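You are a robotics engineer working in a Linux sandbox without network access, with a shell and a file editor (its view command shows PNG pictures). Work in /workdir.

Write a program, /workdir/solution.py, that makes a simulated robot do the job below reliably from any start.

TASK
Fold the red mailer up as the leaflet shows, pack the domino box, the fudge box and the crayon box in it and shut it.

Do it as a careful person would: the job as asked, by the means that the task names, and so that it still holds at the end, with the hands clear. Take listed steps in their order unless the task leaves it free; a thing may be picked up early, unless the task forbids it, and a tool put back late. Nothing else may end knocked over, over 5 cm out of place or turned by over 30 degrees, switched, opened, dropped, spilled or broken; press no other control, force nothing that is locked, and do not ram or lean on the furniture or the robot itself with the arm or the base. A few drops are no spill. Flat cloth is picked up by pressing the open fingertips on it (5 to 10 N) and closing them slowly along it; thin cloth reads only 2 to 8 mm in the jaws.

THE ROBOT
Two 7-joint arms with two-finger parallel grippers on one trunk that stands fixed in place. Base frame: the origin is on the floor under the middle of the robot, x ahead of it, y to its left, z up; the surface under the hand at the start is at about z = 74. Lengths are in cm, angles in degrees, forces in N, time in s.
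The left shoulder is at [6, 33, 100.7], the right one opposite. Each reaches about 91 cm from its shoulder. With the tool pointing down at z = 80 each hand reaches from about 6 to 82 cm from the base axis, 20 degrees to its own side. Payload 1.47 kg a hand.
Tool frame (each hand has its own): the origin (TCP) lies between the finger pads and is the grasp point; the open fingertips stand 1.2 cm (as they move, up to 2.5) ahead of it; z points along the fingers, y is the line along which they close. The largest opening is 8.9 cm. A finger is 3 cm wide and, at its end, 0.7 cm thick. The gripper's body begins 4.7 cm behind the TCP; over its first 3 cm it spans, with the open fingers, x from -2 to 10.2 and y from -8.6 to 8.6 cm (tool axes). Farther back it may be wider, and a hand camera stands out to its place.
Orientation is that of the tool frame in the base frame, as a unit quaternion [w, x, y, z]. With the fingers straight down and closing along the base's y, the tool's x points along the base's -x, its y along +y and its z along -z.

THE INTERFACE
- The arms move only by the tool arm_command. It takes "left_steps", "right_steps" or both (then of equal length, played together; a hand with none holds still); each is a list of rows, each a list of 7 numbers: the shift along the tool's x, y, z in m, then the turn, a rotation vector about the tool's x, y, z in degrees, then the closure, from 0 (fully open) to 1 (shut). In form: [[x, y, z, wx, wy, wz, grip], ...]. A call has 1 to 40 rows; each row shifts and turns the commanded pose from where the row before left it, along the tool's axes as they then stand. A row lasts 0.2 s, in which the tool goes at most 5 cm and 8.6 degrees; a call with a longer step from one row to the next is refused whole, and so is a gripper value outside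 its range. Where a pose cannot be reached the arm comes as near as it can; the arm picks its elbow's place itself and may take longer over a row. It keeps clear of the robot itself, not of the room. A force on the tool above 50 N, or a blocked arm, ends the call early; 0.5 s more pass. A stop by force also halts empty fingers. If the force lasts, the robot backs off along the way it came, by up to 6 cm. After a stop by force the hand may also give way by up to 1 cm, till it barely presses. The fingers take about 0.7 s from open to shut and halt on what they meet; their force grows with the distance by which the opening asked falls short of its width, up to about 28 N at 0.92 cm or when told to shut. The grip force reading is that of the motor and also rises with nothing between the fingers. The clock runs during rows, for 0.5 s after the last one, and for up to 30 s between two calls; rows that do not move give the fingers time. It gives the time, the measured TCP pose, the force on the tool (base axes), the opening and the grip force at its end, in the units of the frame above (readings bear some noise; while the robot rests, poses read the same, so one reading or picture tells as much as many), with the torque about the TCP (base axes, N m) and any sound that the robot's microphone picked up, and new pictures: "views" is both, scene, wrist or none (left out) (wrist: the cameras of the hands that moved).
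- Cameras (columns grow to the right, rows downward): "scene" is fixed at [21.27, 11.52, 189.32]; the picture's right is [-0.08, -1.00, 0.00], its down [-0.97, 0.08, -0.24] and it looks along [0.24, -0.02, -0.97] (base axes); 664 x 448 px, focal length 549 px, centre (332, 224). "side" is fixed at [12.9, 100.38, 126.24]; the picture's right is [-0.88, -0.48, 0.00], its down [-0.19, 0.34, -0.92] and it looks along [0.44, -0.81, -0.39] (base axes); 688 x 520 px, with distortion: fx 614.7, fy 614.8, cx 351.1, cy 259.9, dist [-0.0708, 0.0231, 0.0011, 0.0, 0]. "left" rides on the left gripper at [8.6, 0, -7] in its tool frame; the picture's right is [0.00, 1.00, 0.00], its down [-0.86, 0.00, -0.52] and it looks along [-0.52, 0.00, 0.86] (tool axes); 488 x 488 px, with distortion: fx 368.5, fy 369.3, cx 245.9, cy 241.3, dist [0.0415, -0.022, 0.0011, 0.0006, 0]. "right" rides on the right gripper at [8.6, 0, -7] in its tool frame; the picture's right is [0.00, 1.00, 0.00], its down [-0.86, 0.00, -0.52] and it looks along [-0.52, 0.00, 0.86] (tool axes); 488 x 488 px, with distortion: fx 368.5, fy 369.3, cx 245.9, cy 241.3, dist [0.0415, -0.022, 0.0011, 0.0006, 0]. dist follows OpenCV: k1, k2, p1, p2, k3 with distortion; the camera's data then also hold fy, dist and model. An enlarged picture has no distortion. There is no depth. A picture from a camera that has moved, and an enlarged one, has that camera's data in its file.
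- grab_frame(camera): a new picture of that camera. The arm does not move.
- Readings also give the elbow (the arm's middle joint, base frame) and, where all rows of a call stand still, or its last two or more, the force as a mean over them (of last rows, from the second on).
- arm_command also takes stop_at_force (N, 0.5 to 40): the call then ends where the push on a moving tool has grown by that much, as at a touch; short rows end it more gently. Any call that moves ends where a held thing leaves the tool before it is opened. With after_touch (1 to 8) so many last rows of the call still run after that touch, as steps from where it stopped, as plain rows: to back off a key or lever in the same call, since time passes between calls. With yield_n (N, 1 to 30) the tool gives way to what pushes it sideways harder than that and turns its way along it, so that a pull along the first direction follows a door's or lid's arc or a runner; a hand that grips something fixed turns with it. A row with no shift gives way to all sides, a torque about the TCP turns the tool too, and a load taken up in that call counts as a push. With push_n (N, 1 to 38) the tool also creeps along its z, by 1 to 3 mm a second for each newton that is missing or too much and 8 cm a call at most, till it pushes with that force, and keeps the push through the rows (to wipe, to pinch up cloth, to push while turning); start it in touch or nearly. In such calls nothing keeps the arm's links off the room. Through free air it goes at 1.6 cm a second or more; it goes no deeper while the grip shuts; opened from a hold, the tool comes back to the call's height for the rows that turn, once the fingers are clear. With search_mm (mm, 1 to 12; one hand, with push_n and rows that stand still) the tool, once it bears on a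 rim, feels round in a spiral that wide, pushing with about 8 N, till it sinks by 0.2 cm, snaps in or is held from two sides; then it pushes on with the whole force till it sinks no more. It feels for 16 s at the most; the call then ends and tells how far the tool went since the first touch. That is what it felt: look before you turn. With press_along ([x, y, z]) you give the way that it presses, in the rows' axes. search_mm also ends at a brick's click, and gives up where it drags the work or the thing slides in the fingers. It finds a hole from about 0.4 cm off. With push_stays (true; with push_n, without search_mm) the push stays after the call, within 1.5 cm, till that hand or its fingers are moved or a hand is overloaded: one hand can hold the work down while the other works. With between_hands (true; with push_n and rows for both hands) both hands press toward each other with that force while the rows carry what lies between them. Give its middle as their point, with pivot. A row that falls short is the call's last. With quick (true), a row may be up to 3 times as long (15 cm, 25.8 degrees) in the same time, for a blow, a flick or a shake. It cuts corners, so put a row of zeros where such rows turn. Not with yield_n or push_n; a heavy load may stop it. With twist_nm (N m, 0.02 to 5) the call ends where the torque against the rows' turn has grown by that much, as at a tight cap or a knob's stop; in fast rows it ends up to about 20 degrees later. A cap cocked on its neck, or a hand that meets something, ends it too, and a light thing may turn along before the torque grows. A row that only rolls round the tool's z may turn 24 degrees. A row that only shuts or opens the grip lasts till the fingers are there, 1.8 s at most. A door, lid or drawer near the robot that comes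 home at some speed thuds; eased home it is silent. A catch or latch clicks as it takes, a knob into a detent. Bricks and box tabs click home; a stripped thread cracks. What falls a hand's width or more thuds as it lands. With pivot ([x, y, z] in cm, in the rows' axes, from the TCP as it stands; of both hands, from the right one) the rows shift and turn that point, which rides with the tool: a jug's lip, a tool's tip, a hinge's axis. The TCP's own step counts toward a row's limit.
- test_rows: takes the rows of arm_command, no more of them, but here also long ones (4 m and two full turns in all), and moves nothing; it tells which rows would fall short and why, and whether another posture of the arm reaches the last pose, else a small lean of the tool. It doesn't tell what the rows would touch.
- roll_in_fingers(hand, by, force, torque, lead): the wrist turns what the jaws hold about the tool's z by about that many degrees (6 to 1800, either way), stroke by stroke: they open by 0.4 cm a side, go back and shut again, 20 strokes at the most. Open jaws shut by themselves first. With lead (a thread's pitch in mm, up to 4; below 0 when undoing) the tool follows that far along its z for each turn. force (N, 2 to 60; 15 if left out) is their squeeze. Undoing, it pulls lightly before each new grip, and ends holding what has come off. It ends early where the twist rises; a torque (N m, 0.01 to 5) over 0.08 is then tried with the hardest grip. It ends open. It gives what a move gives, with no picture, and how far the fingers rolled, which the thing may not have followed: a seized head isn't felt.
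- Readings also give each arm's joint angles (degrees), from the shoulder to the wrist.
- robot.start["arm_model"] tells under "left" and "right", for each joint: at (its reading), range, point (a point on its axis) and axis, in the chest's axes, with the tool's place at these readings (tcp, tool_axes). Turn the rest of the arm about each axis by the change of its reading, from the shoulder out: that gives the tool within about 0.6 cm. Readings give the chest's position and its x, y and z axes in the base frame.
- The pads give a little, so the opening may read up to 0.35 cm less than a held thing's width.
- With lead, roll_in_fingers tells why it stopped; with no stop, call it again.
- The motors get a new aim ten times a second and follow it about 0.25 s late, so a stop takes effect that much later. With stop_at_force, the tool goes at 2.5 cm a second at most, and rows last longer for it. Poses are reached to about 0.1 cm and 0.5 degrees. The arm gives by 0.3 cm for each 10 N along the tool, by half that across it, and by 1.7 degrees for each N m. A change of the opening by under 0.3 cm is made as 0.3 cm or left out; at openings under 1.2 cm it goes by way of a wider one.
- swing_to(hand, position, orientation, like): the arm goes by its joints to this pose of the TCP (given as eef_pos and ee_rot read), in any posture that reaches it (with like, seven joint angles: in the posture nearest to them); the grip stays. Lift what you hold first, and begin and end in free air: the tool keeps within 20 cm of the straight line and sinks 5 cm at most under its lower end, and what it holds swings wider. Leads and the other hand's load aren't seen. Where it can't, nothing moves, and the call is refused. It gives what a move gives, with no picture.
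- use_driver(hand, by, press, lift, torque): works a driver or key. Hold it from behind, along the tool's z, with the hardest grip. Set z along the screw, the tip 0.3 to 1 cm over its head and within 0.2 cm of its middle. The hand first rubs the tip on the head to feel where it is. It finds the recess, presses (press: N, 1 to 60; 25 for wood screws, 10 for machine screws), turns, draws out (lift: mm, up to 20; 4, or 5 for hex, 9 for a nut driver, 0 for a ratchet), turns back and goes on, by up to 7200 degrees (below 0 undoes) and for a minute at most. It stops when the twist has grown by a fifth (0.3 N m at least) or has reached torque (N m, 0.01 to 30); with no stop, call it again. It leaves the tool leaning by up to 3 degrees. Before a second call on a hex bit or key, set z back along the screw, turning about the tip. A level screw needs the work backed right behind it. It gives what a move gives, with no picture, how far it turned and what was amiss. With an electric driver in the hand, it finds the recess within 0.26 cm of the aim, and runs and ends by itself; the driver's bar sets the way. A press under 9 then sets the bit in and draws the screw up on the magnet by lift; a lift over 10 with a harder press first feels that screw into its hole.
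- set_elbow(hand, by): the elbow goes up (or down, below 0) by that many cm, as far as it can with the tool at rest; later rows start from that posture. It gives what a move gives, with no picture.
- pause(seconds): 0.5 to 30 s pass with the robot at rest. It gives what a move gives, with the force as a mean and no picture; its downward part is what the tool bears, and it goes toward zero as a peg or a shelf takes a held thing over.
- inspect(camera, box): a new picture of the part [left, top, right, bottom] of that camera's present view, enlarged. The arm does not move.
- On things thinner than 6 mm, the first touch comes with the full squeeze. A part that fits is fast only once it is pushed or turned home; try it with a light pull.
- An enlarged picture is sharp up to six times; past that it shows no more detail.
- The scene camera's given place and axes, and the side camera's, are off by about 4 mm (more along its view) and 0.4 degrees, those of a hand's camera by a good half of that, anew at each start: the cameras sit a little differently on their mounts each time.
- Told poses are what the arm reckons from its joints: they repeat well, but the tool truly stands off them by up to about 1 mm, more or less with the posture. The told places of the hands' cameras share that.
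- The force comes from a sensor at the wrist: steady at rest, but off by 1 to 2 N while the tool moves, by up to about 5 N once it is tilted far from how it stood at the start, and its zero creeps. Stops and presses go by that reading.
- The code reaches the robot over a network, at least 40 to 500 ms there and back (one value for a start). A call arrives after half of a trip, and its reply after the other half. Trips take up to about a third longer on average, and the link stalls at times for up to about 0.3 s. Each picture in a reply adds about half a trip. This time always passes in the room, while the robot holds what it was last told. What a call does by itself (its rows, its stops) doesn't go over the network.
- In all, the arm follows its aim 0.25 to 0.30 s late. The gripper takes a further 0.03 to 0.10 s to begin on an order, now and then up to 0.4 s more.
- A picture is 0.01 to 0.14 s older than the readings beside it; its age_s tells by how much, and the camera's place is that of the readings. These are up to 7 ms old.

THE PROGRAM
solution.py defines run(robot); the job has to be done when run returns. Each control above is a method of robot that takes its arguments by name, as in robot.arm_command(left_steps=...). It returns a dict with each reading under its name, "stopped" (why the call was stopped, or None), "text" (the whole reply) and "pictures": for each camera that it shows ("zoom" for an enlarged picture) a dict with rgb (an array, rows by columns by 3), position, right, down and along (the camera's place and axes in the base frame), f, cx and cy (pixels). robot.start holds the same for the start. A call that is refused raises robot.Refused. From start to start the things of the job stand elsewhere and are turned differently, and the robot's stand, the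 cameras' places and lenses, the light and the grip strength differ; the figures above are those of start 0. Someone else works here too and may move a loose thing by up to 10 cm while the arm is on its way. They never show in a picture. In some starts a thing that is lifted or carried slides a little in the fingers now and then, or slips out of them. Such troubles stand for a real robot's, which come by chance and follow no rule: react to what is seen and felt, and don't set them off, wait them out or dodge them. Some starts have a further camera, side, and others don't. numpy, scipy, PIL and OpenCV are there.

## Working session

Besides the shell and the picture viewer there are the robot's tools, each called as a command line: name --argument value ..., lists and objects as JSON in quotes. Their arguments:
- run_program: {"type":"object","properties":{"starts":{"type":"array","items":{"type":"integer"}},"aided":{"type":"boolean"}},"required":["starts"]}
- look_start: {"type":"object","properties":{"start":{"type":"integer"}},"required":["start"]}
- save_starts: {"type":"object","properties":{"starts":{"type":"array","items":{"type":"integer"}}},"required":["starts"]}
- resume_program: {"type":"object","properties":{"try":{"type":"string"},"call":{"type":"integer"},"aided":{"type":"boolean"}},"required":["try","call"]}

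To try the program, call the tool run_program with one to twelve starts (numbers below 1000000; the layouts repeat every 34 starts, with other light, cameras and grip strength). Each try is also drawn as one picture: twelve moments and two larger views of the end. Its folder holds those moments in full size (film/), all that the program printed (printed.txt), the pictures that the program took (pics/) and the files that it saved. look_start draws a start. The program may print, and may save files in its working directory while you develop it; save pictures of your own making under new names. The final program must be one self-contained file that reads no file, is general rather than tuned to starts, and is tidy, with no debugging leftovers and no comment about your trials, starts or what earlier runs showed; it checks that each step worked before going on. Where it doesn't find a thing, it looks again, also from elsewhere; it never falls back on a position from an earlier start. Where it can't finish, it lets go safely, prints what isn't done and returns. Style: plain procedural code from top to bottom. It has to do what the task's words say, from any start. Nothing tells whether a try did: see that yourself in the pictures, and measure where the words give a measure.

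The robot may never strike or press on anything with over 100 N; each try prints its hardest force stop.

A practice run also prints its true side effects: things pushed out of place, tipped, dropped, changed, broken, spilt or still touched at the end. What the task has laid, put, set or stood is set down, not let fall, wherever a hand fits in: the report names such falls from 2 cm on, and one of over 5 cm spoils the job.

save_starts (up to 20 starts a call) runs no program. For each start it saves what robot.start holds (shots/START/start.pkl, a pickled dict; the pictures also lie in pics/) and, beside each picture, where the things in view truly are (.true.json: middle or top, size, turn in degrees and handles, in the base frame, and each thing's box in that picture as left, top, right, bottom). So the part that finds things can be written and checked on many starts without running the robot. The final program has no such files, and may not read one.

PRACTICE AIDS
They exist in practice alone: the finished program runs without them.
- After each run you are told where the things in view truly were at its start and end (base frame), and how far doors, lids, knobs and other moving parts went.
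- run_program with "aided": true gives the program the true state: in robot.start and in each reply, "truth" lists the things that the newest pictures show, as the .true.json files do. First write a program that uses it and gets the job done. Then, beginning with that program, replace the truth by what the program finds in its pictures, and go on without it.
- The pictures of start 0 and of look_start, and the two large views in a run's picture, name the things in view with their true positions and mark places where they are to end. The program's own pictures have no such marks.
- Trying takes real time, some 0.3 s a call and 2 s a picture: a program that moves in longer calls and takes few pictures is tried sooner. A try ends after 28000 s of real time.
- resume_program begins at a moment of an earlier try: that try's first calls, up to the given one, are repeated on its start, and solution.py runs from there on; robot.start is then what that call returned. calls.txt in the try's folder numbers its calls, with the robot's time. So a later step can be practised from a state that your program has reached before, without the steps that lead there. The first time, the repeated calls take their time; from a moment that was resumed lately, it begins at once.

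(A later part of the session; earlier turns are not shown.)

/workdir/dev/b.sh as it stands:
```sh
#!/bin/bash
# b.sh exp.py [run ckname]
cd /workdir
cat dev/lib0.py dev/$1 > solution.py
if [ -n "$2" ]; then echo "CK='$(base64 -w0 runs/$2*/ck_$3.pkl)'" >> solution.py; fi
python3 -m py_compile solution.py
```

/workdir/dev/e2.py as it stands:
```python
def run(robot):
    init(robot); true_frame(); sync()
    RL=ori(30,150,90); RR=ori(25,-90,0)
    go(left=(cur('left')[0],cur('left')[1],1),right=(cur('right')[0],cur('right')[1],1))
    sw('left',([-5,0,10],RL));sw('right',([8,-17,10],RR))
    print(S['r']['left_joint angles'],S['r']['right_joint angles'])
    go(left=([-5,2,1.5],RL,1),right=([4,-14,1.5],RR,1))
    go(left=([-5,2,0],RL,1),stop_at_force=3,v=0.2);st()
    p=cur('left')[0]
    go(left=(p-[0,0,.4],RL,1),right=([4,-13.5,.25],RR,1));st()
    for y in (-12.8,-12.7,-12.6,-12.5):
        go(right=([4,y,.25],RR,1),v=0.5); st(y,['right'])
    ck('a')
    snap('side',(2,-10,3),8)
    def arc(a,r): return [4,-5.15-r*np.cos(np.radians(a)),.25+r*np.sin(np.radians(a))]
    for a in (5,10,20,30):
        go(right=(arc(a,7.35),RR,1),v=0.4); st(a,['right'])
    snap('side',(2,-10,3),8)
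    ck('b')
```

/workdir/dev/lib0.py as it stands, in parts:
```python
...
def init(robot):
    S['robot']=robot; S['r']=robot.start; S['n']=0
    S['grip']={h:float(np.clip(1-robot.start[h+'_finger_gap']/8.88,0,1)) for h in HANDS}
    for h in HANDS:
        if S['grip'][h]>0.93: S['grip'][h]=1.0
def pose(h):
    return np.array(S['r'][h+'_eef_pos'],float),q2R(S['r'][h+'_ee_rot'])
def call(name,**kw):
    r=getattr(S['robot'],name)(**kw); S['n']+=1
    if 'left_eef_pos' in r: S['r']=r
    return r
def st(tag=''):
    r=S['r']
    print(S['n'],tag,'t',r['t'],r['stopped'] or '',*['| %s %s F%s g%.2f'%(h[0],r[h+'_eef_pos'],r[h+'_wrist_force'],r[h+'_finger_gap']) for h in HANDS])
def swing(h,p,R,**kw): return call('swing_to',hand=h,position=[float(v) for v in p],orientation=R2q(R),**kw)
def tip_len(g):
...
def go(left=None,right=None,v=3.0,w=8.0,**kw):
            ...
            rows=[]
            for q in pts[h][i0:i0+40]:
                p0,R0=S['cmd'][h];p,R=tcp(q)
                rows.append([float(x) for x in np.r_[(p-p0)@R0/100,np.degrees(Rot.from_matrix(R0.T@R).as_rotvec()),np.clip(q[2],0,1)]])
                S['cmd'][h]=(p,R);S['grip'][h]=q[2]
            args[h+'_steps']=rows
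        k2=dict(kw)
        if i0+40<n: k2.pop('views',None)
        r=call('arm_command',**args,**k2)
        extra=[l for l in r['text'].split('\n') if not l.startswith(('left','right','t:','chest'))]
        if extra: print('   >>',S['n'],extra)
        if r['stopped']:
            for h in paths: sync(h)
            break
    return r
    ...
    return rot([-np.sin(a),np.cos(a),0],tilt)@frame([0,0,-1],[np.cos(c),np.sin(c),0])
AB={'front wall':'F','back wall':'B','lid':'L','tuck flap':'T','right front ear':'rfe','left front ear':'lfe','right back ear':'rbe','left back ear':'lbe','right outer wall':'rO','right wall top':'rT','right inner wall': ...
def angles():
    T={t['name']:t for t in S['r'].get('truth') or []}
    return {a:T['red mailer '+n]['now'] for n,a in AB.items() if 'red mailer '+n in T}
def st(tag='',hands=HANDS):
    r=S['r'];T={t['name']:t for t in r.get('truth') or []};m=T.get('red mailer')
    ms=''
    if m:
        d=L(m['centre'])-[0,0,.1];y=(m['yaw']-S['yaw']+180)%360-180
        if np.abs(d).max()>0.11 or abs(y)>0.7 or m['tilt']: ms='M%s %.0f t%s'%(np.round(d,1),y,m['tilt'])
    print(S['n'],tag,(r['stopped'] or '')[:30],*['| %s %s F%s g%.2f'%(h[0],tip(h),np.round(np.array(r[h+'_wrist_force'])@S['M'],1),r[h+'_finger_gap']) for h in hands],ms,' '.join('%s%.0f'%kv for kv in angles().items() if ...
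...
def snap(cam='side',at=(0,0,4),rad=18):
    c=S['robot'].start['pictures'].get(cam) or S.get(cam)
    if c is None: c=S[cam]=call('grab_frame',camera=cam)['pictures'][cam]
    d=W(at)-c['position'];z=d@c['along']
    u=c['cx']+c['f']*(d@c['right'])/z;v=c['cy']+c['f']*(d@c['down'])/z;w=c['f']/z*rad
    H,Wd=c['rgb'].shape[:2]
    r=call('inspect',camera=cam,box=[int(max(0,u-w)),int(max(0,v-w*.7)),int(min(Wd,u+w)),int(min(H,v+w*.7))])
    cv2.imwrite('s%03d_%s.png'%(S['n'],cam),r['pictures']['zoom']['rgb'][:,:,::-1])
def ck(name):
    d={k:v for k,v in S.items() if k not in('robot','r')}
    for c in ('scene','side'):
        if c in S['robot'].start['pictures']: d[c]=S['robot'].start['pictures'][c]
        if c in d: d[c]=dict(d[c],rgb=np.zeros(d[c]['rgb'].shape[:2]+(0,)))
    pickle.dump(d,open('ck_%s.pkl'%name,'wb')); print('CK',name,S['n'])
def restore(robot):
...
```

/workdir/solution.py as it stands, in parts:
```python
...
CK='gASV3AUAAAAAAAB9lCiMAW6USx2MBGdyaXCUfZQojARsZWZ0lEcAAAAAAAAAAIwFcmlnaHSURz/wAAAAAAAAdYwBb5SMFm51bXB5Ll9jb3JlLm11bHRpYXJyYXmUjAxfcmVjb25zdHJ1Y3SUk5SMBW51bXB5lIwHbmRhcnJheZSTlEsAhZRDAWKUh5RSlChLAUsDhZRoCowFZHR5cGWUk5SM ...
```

```bash
cd /workdir
cat > dev/lib1.py <<'E'
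import numpy as np, cv2, pickle
from scipy.spatial.transform import Rotation as Rot
np.set_printoptions(precision=1,suppress=True,linewidth=200)
S={}
NAME={-1:'left',1:'right'}
def cs(a): return np.cos(np.radians(a))
def sn(a): return np.sin(np.radians(a))
def rot(axis,deg): return Rot.from_euler(axis,deg,degrees=True).as_matrix()
R0=np.array([[0,1,0],[1,0,0],[0,0,-1.]])
def tip_len(gap): return 5.5*sn(98.55-48.7*gap/8.88)-2.99
def mir(s,q): return np.array(q,float)*[s,1,1,s,1,s,1]
def ori(q): return rot('XYZ',[-q[4],q[3],q[5]])@R0
def W(p): return S['o']+S['M']@np.array(p,float)
def L(p): return (np.array(p,float)-S['o'])@S['M']
def tcp(q):
    R=S['M']@ori(q); return W(q[:3])-R[:,2]*tip_len(q[6]),R
def to_q(h,p,R,gap):
    a=Rot.from_matrix(S['M'].T@R@R0.T).as_euler('XYZ',degrees=True)
    near=S['roll'][h]-S['yaw']
    return np.r_[L(p+R[:,2]*tip_len(gap)),a[1],-a[0],near+(a[2]-near+180)%360-180,gap]
def measured(h):
    r=S['r'];q=r[NAME[h]+'_ee_rot']
    return np.array(r[NAME[h]+'_eef_pos'],float),Rot.from_quat([*q[1:],q[0]]).as_matrix()
def cur(h): return mir(h,to_q(h,*S['cmd'][h],S['gap'][h]))
def now(h): return mir(h,to_q(h,*measured(h),S['r'][NAME[h]+'_finger_gap']))
def force(h): return (np.array(S['r'][NAME[h]+'_wrist_force'])@S['M'])*[h,1,1]
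def set_frame(x,y,yaw):
    S['o']=np.array([x,y,74.0]);S['yaw']=yaw;S['M']=rot('z',yaw)
def init(robot):
    S.update(robot=robot,r=robot.start,n=0,roll={1:90,-1:-270}); set_frame(0,0,-90)
    S['cmd']={h:measured(h) for h in NAME}; S['gap']={h:8.88 for h in NAME}
def call(name,**kw):
    r=getattr(S['robot'],name)(**kw); S['n']+=1
    if 'left_eef_pos' in r: S['r']=r
    elif 'truth' in r: S['r']['truth']=r['truth']
    return r
def go(paths,v=3.0,w=8.0,**kw):
    """paths: {hand: pose or list of poses}, each in the hand's own-side coordinates"""
    paths={h:np.atleast_2d(np.array(p,float)) for h,p in paths.items()}
    pts={h:[cur(h)] for h in paths}
    for i in range(max(len(p) for p in paths.values())):
        d={h:p[min(i,len(p)-1)]-pts[h][-1] for h,p in paths.items()}
        n=max(1,*[int(np.ceil(max(np.linalg.norm(e[:3])/v,(np.hypot(e[3],abs(e[4])+abs(e[5])))/w)-1e-6)) for e in d.values()])
        for h in paths: a=pts[h][-1];pts[h]+=[a+d[h]*k/n for k in range(1,n+1)]
    n=len(pts[h])
    for i0 in range(1,n,40):
        args={}
        for h in paths:
            rows=[]
            for q in pts[h][i0:i0+40]:
                q=mir(h,q);p0,Ra=S['cmd'][h];p,R=tcp(q)
                rows.append(np.r_[(p-p0)@Ra/100,Rot.from_matrix(Ra.T@R).as_rotvec(degrees=True),np.clip(1-q[6]/8.88,0,1)].tolist())
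                S['cmd'][h]=(p,R);S['gap'][h]=q[6];S['roll'][h]=q[5]+S['yaw']
            args[NAME[h]+'_steps']=rows
        r=call('arm_command',**args,**kw)
        extra=[l for l in r['text'].split('\n') if not l.startswith(('left','right','t:','chest'))]
        if extra: print('   >>',S['n'],extra)
        if r['stopped']:
            for h in paths: S['cmd'][h]=measured(h)
            break
    return r
def sw(h,q,**kw):
    q=mir(h,q);q[6]=S['gap'][h];p,R=tcp(q);e=Rot.from_matrix(R).as_quat()
    call('swing_to',hand=NAME[h],position=p.tolist(),orientation=[e[3],*e[:3]],**kw)
    S['cmd'][h]=(p,R);S['roll'][h]=q[5]+S['yaw']
AB={'front wall':'F','back wall':'B','lid':'L','tuck flap':'T','right front ear':'rfe','left front ear':'lfe','right back ear':'rbe','left back ear':'lbe','right outer wall':'rO','right wall top':'rT','right inner wall':'rI','left outer wall':'lO','left wall top':'lT','left inner wall':'lI','right lid wing':'rW','left lid wing':'lW'}
def truth(): return {t['name']:t for t in S['r'].get('truth') or []}
def angles():
    T=truth(); return {a:T['red mailer '+n]['now'] for n,a in AB.items() if 'red mailer '+n in T}
def st(tag='',hands=(-1,1),j=False):
    m=truth().get('red mailer');ms=''
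    if m:
        d=L(m['centre'])-[0,0,.1];y=(m['yaw']-S['yaw']+180)%360-180
        if np.abs(d).max()>0.11 or abs(y)>0.7 or m['tilt']: ms='M%s %.0f t%s'%(d,y,m['tilt'])
    A=angles();old=S.setdefault('A',{})
    ch={k:v for k,v in A.items() if abs(v-old.get(k,0))>0.9};old.update(ch)
    print(S['n'],tag,*['|%s %s g%.1f F%s%s'%(NAME[h][0],now(h)[:3],now(h)[6],force(h),np.round(S['r'][NAME[h]+'_joint angles']).astype(int) if j else '') for h in hands],ms,' '.join('%s%.0f'%kv for kv in ch.items()))
def true_frame():
    T=truth();m=T['red mailer'];yaw=m['yaw']
    a,b=T.get('red mailer right outer wall'),T.get('red mailer left outer wall')
    if a and b:
        d=np.array(a['pivot'])-b['pivot'];yaw=np.degrees(np.arctan2(d[1],d[0]))
    set_frame(*m['centre'][:2],(yaw+270)%360-270)
def snap(cam='side',at=(0,0,8),rad=22):
    c=S['robot'].start['pictures'].get(cam) or S.get(cam)
    d=W(at)-c['position'];z=d@c['along']
    u=c['cx']+c['f']*(d@c['right'])/z;v=c['cy']+c['f']*(d@c['down'])/z;w=c['f']/z*rad
    H,Wd=c['rgb'].shape[:2]
    r=call('inspect',camera=cam,box=[int(max(0,u-w)),int(max(0,v-w*.7)),int(min(Wd,u+w)),int(min(H,v+w*.7))])
    cv2.imwrite('s%03d_%s.png'%(S['n'],cam),r['pictures']['zoom']['rgb'][:,:,::-1])
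def ck(name):
    d={k:v for k,v in S.items() if k not in('robot','r')}
    for c in ('scene','side'):
        if c in S['robot'].start['pictures']: d[c]=S['robot'].start['pictures'][c]
        if c in d: d[c]=dict(d[c],rgb=np.zeros(d[c]['rgb'].shape[:2]+(0,)))
    pickle.dump(d,open('ck_%s.pkl'%name,'wb')); print('CK',name,S['n'])
def restore(robot):
    import base64
    init(robot); S.update(pickle.loads(base64.b64decode(CK)))
def with_(q,**kw):
    q=np.array(q,float)
    for k,v in kw.items(): q['x y z lean pitch roll gap'.split().index(k)]=v
    return q
def up(h,d): return cur(h)+[0,0,d,0,0,0,0]
E
sed -i 's/lib0/lib1/' dev/b.sh
cat > dev/kin.py <<'E'
import pickle,numpy as np
from scipy.spatial.transform import Rotation as Rot
from scipy.optimize import least_squares
AM=pickle.load(open('/workdir/shots/0/start.pkl','rb'))['arm_model']['right']
def fk(j):
    R=np.eye(3);t=np.zeros(3);P=[]
    for k in range(7):
        p=np.array(AM['point'][k]);a=np.array(AM['axis'][k]);a=a/np.linalg.norm(a)
        P.append(R@p+t+[0,0,100.7])
        Q=Rot.from_rotvec(a*np.radians(j[k]-AM['at'][k])).as_matrix()
        t=t+R@(p-Q@p);R=R@Q
    return R@np.array(AM['tcp'])+t+[0,0,100.7],R@np.array(AM['tool_axes']).T,np.array(P)
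def ik(p,R,j0=(30,10,0,110,0,60,0),wt=.01):
    rg=np.array(AM['range']);j0=np.array(j0,float)
    def f(j):
        a,B,_=fk(j);return np.r_[a-p,Rot.from_matrix(B.T@R).as_rotvec()*30,(j-j0)*wt*[1,1,1,1,1,1,.2]]
    s=least_squares(f,j0,bounds=(rg[:,0],rg[:,1]));j0=s.x;wt=1e-4;s=least_squares(f,j0,bounds=(rg[:,0],rg[:,1]))
    return s.x,np.linalg.norm(s.fun[:6])
E
cat > tmp/t.py <<'E'
import sys;sys.path.insert(0,'dev')
from kin import *
from lib1 import *
for xc,q in [(32,(2,-9,2,0,-35,90,8.8)),(32,(2,-9,2,15,-35,90,8.8)),(46,(2,-9,2,0,-35,90,8.8)),(32,(3,0,0,35,0,0,0)),(32,(3,0,0,45,0,90,0)),(46,(3,0,0,45,0,90,0)),(50,(0,-3,2,0,45,90,0)),(50,(5,5,3,65,10,90,0)),(42,(5,-5,3,65,-10,90,0)),(42,(23,0,1,55,0,180,0)),(42,(23,0,1,55,0,90,0)),(42,(23,0,1,55,0,0,0)),(50,(6,23,5,55,0,90,0)),(46,(8,0,2,0,0,180,0)),(46,(25,0,25,0,0,90,0))]:
    set_frame(xc,0,-90);j,e=ik(*tcp(q),j0=(30,10,0,110,0,60,30-q[5]));print(xc,q,j.round(),round(e,2),fk(j)[2][[3,4]].ravel())
for s in range(34):
    d=pickle.load(open(f'shots/{s}/start.pkl','rb'))
    if s in(1,10,11,18,19,21,33):print(s,d['left_eef_pos'],d['left_ee_rot'],d['left_joint angles'],d['right_eef_pos'],d['right_joint angles'])
E
python3 tmp/t.py
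```

```text
32 (2, -9, 2, 0, -35, 90, 8.8) [ 54.   4.  22. 154. -74.  37.  52.] 0.0 [  8.7 -26.2 129.5  13.   -6.7 100.7]
32 (2, -9, 2, 15, -35, 90, 8.8) [  49.    0.   19.  160. -109.   27.   78.] 0.0 [  8.1 -27.9 130.   15.  -10.2 100.4]
46 (2, -9, 2, 0, -35, 90, 8.8) [ 42.  13.   9. 143. -89.  28.  44.] 0.0 [ 13.9 -24.7 128.2  26.4  -7.5 100.2]
32 (3, 0, 0, 35, 0, 0, 0) [ 37.   8.   5. 151.  99.  25. -53.] 0.0 [ 13.2 -27.  128.9  27.4 -13.6  99.7]
32 (3, 0, 0, 45, 0, 90, 0) [  33.   10.    2.  153.  107.   37. -157.] 0.0 [ 14.7 -27.3 128.6  29.  -17.2  98.1]
46 (3, 0, 0, 45, 0, 90, 0) [  20.   25.    3.  130.   85.   40. -143.] 0.0 [ 21.8 -26.9 125.2  41.4 -17.9  97.5]
50 (0, -3, 2, 0, 45, 90, 0) [ 24.  65.  10.  52.  13. 103. -61.] 0.0 [ 32.  -20.7 108.4  61.5  -3.7  99.9]
50 (5, 5, 3, 65, 10, 90, 0) [  -1.   41.    9.  110.   75.   63. -135.] 0.0 [ 29.  -32.4 119.6  52.5 -27.3  94. ]
42 (5, -5, 3, 65, -10, 90, 0) [  57.   24.  -42.  152.  108.   77. -175.] 0.0 [ 17.3 -22.1 126.   33.2 -26.4  94.9]
42 (23, 0, 1, 55, 0, 180, 0) [ -97.   78.   67.  143.  -38.   40. -175.] 0.0 [  7.4 -62.4 104.8  34.4 -45.6  90. ]
42 (23, 0, 1, 55, 0, 90, 0) [  -1.   22.  -13.  139.   68.   65. -160.] 0.0 [ 21.6 -34.5 126.   39.4 -41.1  96.4]
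42 (23, 0, 1, 55, 0, 0, 0) [ -1.  22. -13. 139.  68.  65. -70.] 0.0 [ 21.6 -34.5 126.   39.4 -41.1  96.4]
50 (6, 23, 5, 55, 0, 90, 0) [  -4.   62.   19.   66.   46.   59. -112.] 0.0 [ 34.2 -33.5 110.2  66.  -26.6  96.9]
46 (8, 0, 2, 0, 0, 180, 0) [  31.   18.    1.  128.   -0.   34. -148.] 0.0 [ 17.8 -25.8 127.   39.6 -12.1 103.1]
46 (25, 0, 25, 0, 0, 90, 0) [ 21. -14.  -9. 123.  -2.  70. -77.] 0.0 [  4.6 -34.4 130.4  38.6 -26.7 126.1]
1 [42.94, 17.24, 101.36] [0.0, 0.0, 1.0, 0.0] [39.1, -15.0, -14.4, 124.3, -3.9, 70.3, -153.5] [42.45, -18.38, 103.38] [81.5, -27.8, -48.9, 122.2, -21.1, 77.8, -139.3]
10 [47.16, 20.49, 100.07] [0.0, 0.0, 1.0, 0.0] [35.3, -9.1, -17.3, 120.8, -2.9, 67.9, -160.7] [44.28, -13.47, 99.62] [52.8, -9.4, -24.2, 121.4, -4.2, 67.3, -149.5]
11 [41.53, 20.45, 102.96] [0.0, -0.001, 1.0, -0.001] [38.2, -20.7, -16.1, 126.4, -5.8, 73.6, -155.1] [37.64, -10.72, 106.39] [48.0, -18.3, -10.8, 119.2, -3.5, 78.8, -141.7]
18 [38.9, 25.06, 108.22] [0.0, 0.0, 1.0, 0.0] [62.7, -35.5, -35.0, 122.8, -19.5, 87.6, -146.2] [54.98, -33.01, 96.62] [104.3, -37.6, -87.8, 110.1, -39.1, 75.5, -151.5]
19 [42.85, 17.41, 99.95] [-0.001, -0.001, 1.0, 0.0] [38.9, -14.8, -14.5, 126.5, -3.9, 68.1, -153.6] [45.78, -65.95, 99.42] [-36.5, 7.9, -3.4, 102.8, 0.5, 69.2, 140.0]
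21 [37.72, 26.8, 108.23] [-0.001, -0.001, 1.0, 0.0] [51.5, -35.7, -28.6, 125.2, -16.2, 87.3, -151.5] [48.4, -12.08, 104.26] [22.2, -1.4, 4.0, 106.1, 0.1, 75.2, -153.8]
33 [44.25, 13.51, 103.92] [0.0, 0.0, 1.0, 0.0] [48.7, -10.2, -19.9, 115.3, -3.6, 74.4, -149.9] [47.19, -19.01, 98.94] [106.9, -38.7, -71.6, 118.9, -37.3, 78.2, -131.2]
```

```bash
cd /workdir; cat > dev/steps.py <<'E'
HOME=[25,0,25,0,0,90,0]
def home():
    o=S['o'].copy();yaw=S['yaw'];set_frame(46,0,-90)
    for h in (-1,1): sw(h,HOME,like=[21,-14,-9,123,-2,70,-77])
    set_frame(o[0],o[1],yaw)
def low(q):
    R=ori(q); return 1.45*abs(R[2,0])+(q[6]/2+.55)*abs(R[2,1])
def hold(h,q,depth=.5):
    z=.3+low(q)
    go({h:[with_(q,z=z+3),with_(q,z=z+.6)]}); go({h:with_(q,z=z-depth)},v=.4)
def on_front(a,r,x=3.5,gap=0,hinge=(-5.15,.15)):
    return [x,hinge[0]-r*cs(a),hinge[1]+r*sn(a),0,a-90,90,gap]
def scoop(a,d=1.6,gap=6):
    p=min(40,90-a)
    E=np.array([-5.15-7.28*cs(a)-.15*sn(a),.15+7.28*sn(a)-.15*cs(a)])
    y,z=E+d*np.array([sn(p),-cs(p)])+gap/2*np.array([cs(p),sn(p)])
    return np.array([3.5,y,z,0,-p,90,gap])
def raise_front():
    q=scoop(0)
    go({1:[q+[0,-2.5,8,0,0,0,0]],-1:[3,-1,8,40,0,0,0]})
    hold(-1,[3,-1,0,40,0,0,0])
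    go({1:[q+[0,-2.5,-.4,0,0,0,0],q+[0,0,-.4,0,0,0,0]]},v=1.5);st('under',j=1)
    for a in (5,10,20,30,45,60):
        go({1:[scoop(a)]},v=.6);st(a,[1])
    go({1:[scoop(60,5.2)]},v=1);st('in',[1])
    go({1:[on_front(60,2,gap=3),on_front(60,2)]},v=.7);st('grip')
def prebend_back():
    go({-1:up(-1,2)},v=1)
    hold(-1,[4,7,0,45,10,0,0]);st('hold')
    P=lambda b:on_front(60+b*.7,2,hinge=(5.15-10.3*cs(b),.15+10.3*sn(b)))
    for b in (10,20,35,50,65):
        go({1:[P(b-5),P(b)]},v=1);st(b)
    go({1:[P(b) for b in (60,50,40,30)]},v=1);st(30)
    go({-1:cur(-1)+[0,0,2,0,0,0,0]});go({-1:[22,15,10,45,10,0,0]})
    go({1:[P(b) for b in (20,10,0)]},v=1);st(0)
def overfold_front():
    go({1:[on_front(a,2) for a in range(65,136,5)]});st(135,[1],j=1)
    go({1:[on_front(a,2) for a in range(130,84,-5)]});st(85,[1])
E
cat > dev/e4.py <<'E'
def run(robot):
    init(robot); home(); true_frame()
    both=lambda q:{-1:q,1:q}
    go(both([[16,9,10,0,0,0,0],[14,7.5,1,0,0,0,0]]));go(both([14,7.5,0,0,0,0,0]),v=.4);st(j=1)
    set_frame(44.5,6,-90)
    go(both([13.4,6.9,0,0,0,0,0]),v=.7,w=3);st()
    go(both([[14,8,1,0,0,0,0],[16,8,8,0,0,0,0]]))
    true_frame();ck('a')
    raise_front();ck('b')
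    prebend_back();overfold_front();ck('c')
    snap()
E
sed -i 's#dev/lib1.py#dev/lib1.py dev/steps.py#' dev/b.sh; dev/b.sh e4.py
```

```text
(no output)
```

run_program --starts '[30]' --aided true

```text
start 30: the program ran to its end; ended at 57 s after 33 calls; force stops 0; side effects: mailer front is still touched; picture: runs/017_start30/film.png
truly, at the start (base frame, cm): red mailer middle [50.0, 9.2, 74.1], turned -76.0 degrees; domino box middle [45.7, -30.0, 74.8], turned 128.0 degrees; red mailer inside top [50.4, 9.3, 74.3], turned -76.0 degrees; fudge box middle [57.9, 43.7, 74.8], turned -127.0 degrees; crayon box middle [69.4, -9.2, 74.8], turned 143.0 degrees; red mailer left wall top middle [46.1, 24.7, 74.1], turned to 0.0 degrees (shut 90.0, open 0.0); red mailer left inner wall middle [45.2, 28.5, 74.1], turned to 0.0 degrees (shut 90.0, open 0.0); red mailer left outer wall middle [47.1, 20.9, 74.1], turned to -0.0 degrees (shut 90.0, open 0.0); red mailer left back ear middle [55.9, 21.3, 74.1], turned to 0.0 degrees (shut 90.0, open 0.0); red mailer left front ear middle [39.1, 17.1, 74.1], turned to -0.0 degrees (shut 90.0, open 0.0); red mailer right inner wall middle [54.9, -10.0, 74.1], turned to 0.0 degrees (shut 90.0, open 0.0); red mailer right wall top middle [53.9, -6.3, 74.1], turned to 0.0 degrees (shut 90.0, open 0.0); red mailer right front ear middle [44.2, -2.8, 74.1], turned to -0.0 degrees (shut 90.0, open 0.0); red mailer right outer wall middle [53.0, -2.4, 74.1], turned to -0.0 degrees (shut 90.0, open 0.0); red mailer left lid wing middle [64.4, 23.1, 74.1], turned to 0.0 degrees (shut 90.0, open 0.0); red mailer back wall middle [58.6, 11.4, 74.1], turned to -0.0 degrees (shut 90.0, open 0.0)
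truly, at the end (base frame, cm): red mailer middle [44.8, 5.8, 74.1], turned -90.0 degrees; domino box middle [45.7, -30.0, 74.8], turned 128.0 degrees; red mailer inside top [45.2, 5.8, 74.3], turned -90.0 degrees; fudge box middle [57.9, 43.7, 74.8], turned -127.0 degrees; crayon box middle [75.4, -6.4, 74.8], turned 130.0 degrees; red mailer front wall middle [39.3, 5.8, 77.7], turned to 84.7 degrees (shut 90.0, open 0.0); red mailer right front ear middle [39.2, -4.5, 77.6], turned to -0.6 degrees (shut 90.0, open 0.0); red mailer right outer wall middle [44.7, -6.2, 74.2], turned to 0.0 degrees (shut 90.0, open 0.0); red mailer left front ear middle [39.3, 16.1, 77.6], turned to -0.6 degrees (shut 90.0, open 0.0); red mailer right wall top middle [44.7, -10.2, 74.2], turned to 0.0 degrees (shut 90.0, open 0.0); red mailer back wall middle [53.4, 5.7, 75.5], turned to 21.2 degrees (shut 90.0, open 0.0); red mailer left lid wing middle [61.4, 15.6, 78.5], turned to 0.2 degrees (shut 90.0, open 0.0); red mailer right back ear middle [53.1, -4.6, 75.4], turned to 0.1 degrees (shut 90.0, open 0.0); red mailer left outer wall middle [44.9, 17.8, 74.2], turned to 0.0 degrees (shut 90.0, open 0.0); red mailer right inner wall middle [44.7, -14.1, 74.2], turned to 0.0 degrees (shut 90.0, open 0.0); red mailer left back ear middle [53.3, 16.0, 75.4], turned to 0.2 degrees (shut 90.0, open 0.0)
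truly, parts that move: red mailer left wall top turns from 90 (shut) to 0 (open) degrees: 0 at the start, 0 to 0 on the way, 0 at the end; red mailer left inner wall turns from 90 (shut) to 0 (open) degrees: 0 at the start, 0 to 0 on the way, 0 at the end; red mailer left outer wall turns from 90 (shut) to 0 (open) degrees: -0 at the start, -0 to 0.4 on the way, 0 at the end; red mailer left back ear turns from 90 (shut) to 0 (open) degrees: 0 at the start, 0 to 0.2 on the way, 0.2 at the end; red mailer left front ear turns from 90 (shut) to 0 (open) degrees: -0 at the start, -0.6 to -0 on the way, -0.6 at the end; red mailer right inner wall turns from 90 (shut) to 0 (open) degrees: 0 at the start, 0 to 0 on the way, 0 at the end; red mailer right wall top turns from 90 (shut) to 0 (open) degrees: 0 at the start, 0 to 0 on the way, 0 at the end; red mailer right front ear turns from 90 (shut) to 0 (open) degrees: -0 at the start, -0.6 to -0 on the way, -0.6 at the end
4  |l [14.   7.5  0. ] g0.0 F[-0.   0.1  0.1][ 18  22  -8 125   5  33  20] |r [14.   7.5  0. ] g0.0 F[-0.1 -0.3  0.2][33 44 -5 87  4 48 13]  
5  |l [13.4  6.9  0. ] g0.0 F[ 0.6  0.3 -0.2] |r [13.4  6.9 -0. ] g0.0 F[ 0.5 -0.3  0.4]  
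CK a 6
10 under |l [ 3.  -0.9  0.5] g0.0 F[ 2.3 -4.1  9.8][ 13  17   6 139  77  37 -51] |r [ 3.6 -9.1  0.3] g6.0 F[ 0.9 -0.5  1.5][ 60  18   1 138 -88  35  52]  
11 5 |r [ 3.5 -9.1  1.3] g6.1 F[ 1.7 -1.   0.3]  F3
12 10 |r [ 3.6 -9.   1.9] g6.1 F[ 1.9 -1.3 -0.5]  F8
13 20 |r [ 3.5 -8.7  3.2] g6.1 F[ 2.7 -1.2 -1.7] M[0.  0.2 0.1] 0 t0 F18
14 30 |r [ 3.5 -8.2  4.3] g6.1 F[ 1.9 -1.6 -1.5] M[0.  0.2 0.1] 0 t0 F27
15 45 |r [ 3.6 -7.1  5.9] g6.1 F[ 2.8 -2.9 -0.5] M[ 0.   0.3 -0. ] 0 t0 F42
16 60 |r [ 3.5 -5.6  6.6] g6.1 F[ 1.7 -2.4  0.5] M[ 0.   0.3 -0. ] 1 t0 F57
17 in |r [ 3.5 -3.8  3.4] g6.1 F[ 0.6 -3.4  0.8] M[ 0.   0.6 -0. ] 2 t0 F54
18 grip |l [ 3.1 -0.7  0.5] g0.0 F[ 1.  -0.6  7.7] |r [ 3.4 -5.9  2.2] g0.3 F[0.  2.9 3. ] M[ 0.1  0.5 -0. ] 1 t0 F59
CK b 18
21 hold |l [4.  7.1 0.7] g0.0 F[ 2.1 -4.   7. ] |r [ 3.4 -6.1  2.2] g0.3 F[0.8 0.2 4.6] M[ 0.1  0.3 -0. ] 0 t0 
22 10 |l [4.  7.1 0.7] g0.0 F[ 0.6 -3.5  6.7] |r [ 3.5 -5.8  3.7] g0.3 F[-0.2  1.5  0. ] M[0.2 0.3 0.7] 0 t8 B8
23 20 |l [3.9 7.1 0.8] g0.0 F[ 0.3 -3.   7.1] |r [ 3.5 -5.2  5.5] g0.3 F[-0.4  0.5 -0.6] M[0.2 0.4 1.6] 0 t17 F57 B16
24 35 |l [3.9 7.2 0.8] g0.0 F[-0.3 -1.4  6.6] |r [ 3.5 -3.6  7.9] g0.3 F[-0.1 -1.4 -1. ] M[0.3 1.  2.8] 0 t31 F53 B30 L1
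25 50 |l [3.9 7.3 0.8] g0.0 F[-0.3 -0.6  5.9] |r [ 3.5 -1.4 10. ] g0.3 F[-1.7 -1.6 -0.7] M[0.3 1.9 3.8] 0 t46 F49 B46
26 65 |l [3.9 7.3 0.8] g0.0 F[-0.4 -0.2  5.6] |r [ 3.5  1.2 11.5] g0.3 F[ 0.8 -3.4  2.3] M[0.3 3.  4.6] 0 t61 F44 B61
27 30 |l [4.  7.3 0.8] g0.0 F[ 0.1 -0.8  6.2] |r [ 3.5 -4.   7.3] g0.3 F[-1.8  2.5 -0.1] M[0.2 1.  2.5] 0 t28 F53 B27
30 0 |l [22.1 15.  10. ] g0.0 F[ 0.6 -0.7 -0.2] |r [ 3.5 -6.1  2.2] g0.3 F[ 2.8 -0.5  8.3] M[ 0.3  0.3 -0. ] 0 t0 F59 B22
31 135 |r [ 3.5 -3.7  1.9] g0.3 F[-0.2  0.9 10.1][ 19  56  22  73   8  90 -55] M[ 0.4 -0.2 -0. ] 0 t0 F135
32 85 |r [ 3.3 -5.2  2.6] g0.3 F[ 1.1 -1.4 10.6] M[ 0.2  0.2 -0. ] 0 t0 F85
CK c 32
```

```bash
cd /workdir; cat >> dev/steps.py <<'E'
def release_front():
    go({1:on_front(80,2)});go({1:on_front(80,2,gap=2.5)});go({1:on_front(80,10,gap=2.5)});st('rel',[1])
def behind_lid(b,x=3.5):
    d=3.1*max(0,cs(b))+1.6*sn(b)+.5*max(0,-cs(b))
    return np.array([x,5.15+20*cs(b)+d*sn(b),.15+20*sn(b)-d*cs(b),55,0,0,0])
def raise_back():
    go({1:[5,0,12,35,0,90,0],-1:behind_lid(14,11)+[0,1,8,0,0,0,0]})
    hold(1,[3,2,0,35,0,90,0])
    go({-1:[behind_lid(14,9),behind_lid(14)]},v=2);st('under',j=1)
    for b in (30,50,70,90,105):
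        go({-1:[behind_lid(b-10),behind_lid(b)]},v=1.5);st(b)
    go({1:up(1,3)});hold(1,[14.5,3,0,25,0,0,0])
    for b in (120,130,136):
        go({-1:[behind_lid(b)]},v=1.5);st(b)
    snap()
    go({-1:[behind_lid(b) for b in range(130,59,-10)]},v=1.2);st(60)
E
cat > dev/e4.py <<'E'
def run(robot):
    restore(robot)
    release_front();true_frame()
    raise_back();ck('d')
E
dev/b.sh e4.py 017 c
```

```text
(no output)
```

resume_program --try "017_start30" --call 32 --aided true

```text
start 30: the program ran to its end; ended at 94 s after 20 calls; force stops 1, the hardest at 56 N; side effects: mailer front is still touched; picture: runs/018_start30/film.png
truly, at the start (base frame, cm): red mailer middle [50.0, 9.2, 74.1], turned -76.0 degrees; domino box middle [45.7, -30.0, 74.8], turned 128.0 degrees; red mailer inside top [50.4, 9.3, 74.3], turned -76.0 degrees; fudge box middle [57.9, 43.7, 74.8], turned -127.0 degrees; crayon box middle [69.4, -9.2, 74.8], turned 143.0 degrees; red mailer left wall top middle [46.1, 24.7, 74.1], turned to 0.0 degrees (shut 90.0, open 0.0); red mailer left inner wall middle [45.2, 28.5, 74.1], turned to 0.0 degrees (shut 90.0, open 0.0); red mailer left outer wall middle [47.1, 20.9, 74.1], turned to -0.0 degrees (shut 90.0, open 0.0); red mailer left back ear middle [55.9, 21.3, 74.1], turned to 0.0 degrees (shut 90.0, open 0.0); red mailer left front ear middle [39.1, 17.1, 74.1], turned to -0.0 degrees (shut 90.0, open 0.0); red mailer right inner wall middle [54.9, -10.0, 74.1], turned to 0.0 degrees (shut 90.0, open 0.0); red mailer right wall top middle [53.9, -6.3, 74.1], turned to 0.0 degrees (shut 90.0, open 0.0); red mailer right front ear middle [44.2, -2.8, 74.1], turned to -0.0 degrees (shut 90.0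, open 0.0); red mailer right outer wall middle [53.0, -2.4, 74.1], turned to -0.0 degrees (shut 90.0, open 0.0); red mailer left lid wing middle [64.4, 23.1, 74.1], turned to 0.0 degrees (shut 90.0, open 0.0); red mailer back wall middle [58.6, 11.4, 74.1], turned to -0.0 degrees (shut 90.0, open 0.0)
truly, at the end (base frame, cm): red mailer middle [45.5, -1.9, 74.1], turned -95.0 degrees; domino box middle [45.5, -31.4, 74.8], turned 136.0 degrees; red mailer inside top [45.9, -2.0, 74.3], turned -95.0 degrees; fudge box middle [57.9, 43.7, 74.8], turned -127.0 degrees; crayon box middle [75.6, -7.2, 74.8], turned 131.0 degrees; red mailer right front ear middle [42.6, -10.2, 77.2], turned to -78.8 degrees (shut 90.0, open 0.0); red mailer right outer wall middle [44.6, -13.9, 74.2], turned to 0.5 degrees (shut 90.0, open 0.0); red mailer right back ear middle [53.2, -12.9, 75.1], turned to 0.7 degrees (shut 90.0, open 0.0); red mailer front wall middle [43.9, -1.8, 75.0], turned to 165.9 degrees (shut 90.0, open 0.0); red mailer back wall middle [54.2, -2.6, 75.1], turned to 15.5 degrees (shut 90.0, open 0.0); red mailer right wall top middle [44.3, -17.9, 74.2], turned to 0.6 degrees (shut 90.0, open 0.0); red mailer right inner wall middle [43.9, -21.7, 74.3], turned to 0.6 degrees (shut 90.0, open 0.0); red mailer right lid wing middle [61.6, -13.2, 77.3], turned to 0.3 degrees (shut 90.0, open 0.0); red mailer left lid wing middle [63.2, 6.5, 77.3], turned to -1.1 degrees (shut 90.0, open 0.0); red mailer left front ear middle [43.9, 6.7, 77.2], turned to -78.8 degrees (shut 90.0, open 0.0); red mailer lid middle [62.5, -3.3, 77.3], turned to -1.3 degrees (shut 90.0, open 0.0)
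truly, parts that move: red mailer left wall top turns from 90 (shut) to 0 (open) degrees: 0 at the start, 0 to 0 on the way, 0 at the end; red mailer left inner wall turns from 90 (shut) to 0 (open) degrees: 0 at the start, 0 to 0 on the way, -0 at the end; red mailer left outer wall turns from 90 (shut) to 0 (open) degrees: -0 at the start, -0 to 0.4 on the way, 0 at the end; red mailer left back ear turns from 90 (shut) to 0 (open) degrees: 0 at the start, 0 to 0.2 on the way, 0.2 at the end; red mailer left front ear turns from 90 (shut) to 0 (open) degrees: -0 at the start, -78.8 to -0 on the way, -78.8 at the end; red mailer right inner wall turns from 90 (shut) to 0 (open) degrees: 0 at the start, 0 to 1 on the way, 0.6 at the end; red mailer right wall top turns from 90 (shut) to 0 (open) degrees: 0 at the start, 0 to 1.2 on the way, 0.6 at the end; red mailer right front ear turns from 90 (shut) to 0 (open) degrees: -0 at the start, -78.8 to -0 on the way, -78.8 at the end
M[ 0.1 -0.5  1.9] -1 t20 F64 B20
   >> 37 ['stops so far: 1, the hardest at 56 N', 'stopped in row 4 (right hand): the force on the tool passed its limit at 56 N (the readings are from after the stop); the commanded pose is now the measured one']
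   >> 38 ['stops so far: 1, the hardest at 56 N']
   >> 39 ['stops so far: 1, the hardest at 56 N']
39 under |l [ 3.7 25.3  1.6] g0.0 F[ 1.1 -1.2  0.2][  2  57   4  75  60  64 -35] |r [3.  4.9 3.9] g1.2 F[ 0.6 10.1 37. ][  19   23   16  124   68   23 -117] M[-0.6  4.2 -0. ] 0 t0 F152 B4 L-3 rfe-34 rbe1 lW-1
   >> 40 ['stops so far: 1, the hardest at 56 N']
40 30 |l [ 3.6 24.2  7.1] g0.0 F[ 0.8 -1.  -0.4] |r [2.9 4.7 3.6] g1.1 F[-0.9 11.4 30.2] M[-0.7  3.8 -0. ] 0 t0 F156 B12 L-2 rfe-51 lfe-51
   >> 41 ['stops so far: 1, the hardest at 56 N']
41 50 |l [ 3.6 20.5 13.3] g0.0 F[ 0.9 -1.  -0.2] |r [2.9 4.2 2.9] g1.1 F[-0.8  6.2 22.6] M[-0.7  3.  -0. ] 0 t0 F162 rfe-74 lfe-74
   >> 42 ['stops so far: 1, the hardest at 56 N']
42 70 |l [ 3.5 14.4 18. ] g0.0 F[ 0.8 -0.9  0. ] |r [2.9 4.3 2.9] g1.1 F[-0.9  6.9 22. ] M[-0.7  3.  -0. ] 0 t0 rfe-77 lfe-77
   >> 43 ['stops so far: 1, the hardest at 56 N']
43 90 |l [ 3.5  6.7 20. ] g0.0 F[ 0.9 -1.1 -0.1] |r [2.9 4.3 2.9] g1.1 F[-0.6  6.7 21.8] M[-0.7  3.  -0. ] 0 t0 
   >> 44 ['stops so far: 1, the hardest at 56 N']
44 105 |l [ 3.6  1.6 19.8] g0.0 F[ 0.9 -0.9 -0.2] |r [2.9 4.3 2.9] g1.1 F[-0.7  6.4 22.2] M[-0.7  3.  -0. ] 0 t0 
   >> 45 ['stops so far: 1, the hardest at 56 N', 'stopped in row 1 (right hand): the held thing left the tool; the commanded pose is now the measured one']
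   >> 46 ['stops so far: 1, the hardest at 56 N', 'stopped in row 8 (right hand): the held thing left the tool; the commanded pose is now the measured one']
   >> 47 ['stops so far: 1, the hardest at 56 N']
   >> 48 ['stops so far: 1, the hardest at 56 N']
48 120 |l [ 3.6 -3.5 18.3] g0.0 F[ 0.7 -1.1  0.4] |r [13.4  3.8  2.1] g0.0 F[-11.7   1.   28.5] M[ 7.7  1.6 -0. ] -4 t0 F166 B16 rfe-79 lfe-79
   >> 49 ['stops so far: 1, the hardest at 56 N']
49 130 |l [ 3.6 -6.6 16.4] g0.0 F[ 0.5 -1.2  0.2] |r [13.5  3.8  2.1] g0.0 F[-8.7 -0.9 33.3] M[ 7.8  1.6 -0. ] -4 t0 
   >> 50 ['stops so far: 1, the hardest at 56 N']
50 136 |l [ 3.6 -8.3 15. ] g0.0 F[ 0.9 -0.9 -0.2] |r [13.5  3.8  2.1] g0.0 F[-10.9   0.5  28.8] M[ 7.8  1.6 -0. ] -4 t0 
   >> 52 ['stops so far: 1, the hardest at 56 N']
52 60 |l [ 3.6 17.7 16. ] g0.0 F[ 0.9 -1.  -0.1] |r [13.6  3.7  2.1] g0.0 F[-5.4 -3.6 36.8] M[ 7.8  1.6 -0. ] -4 t0 
CK d 52
```

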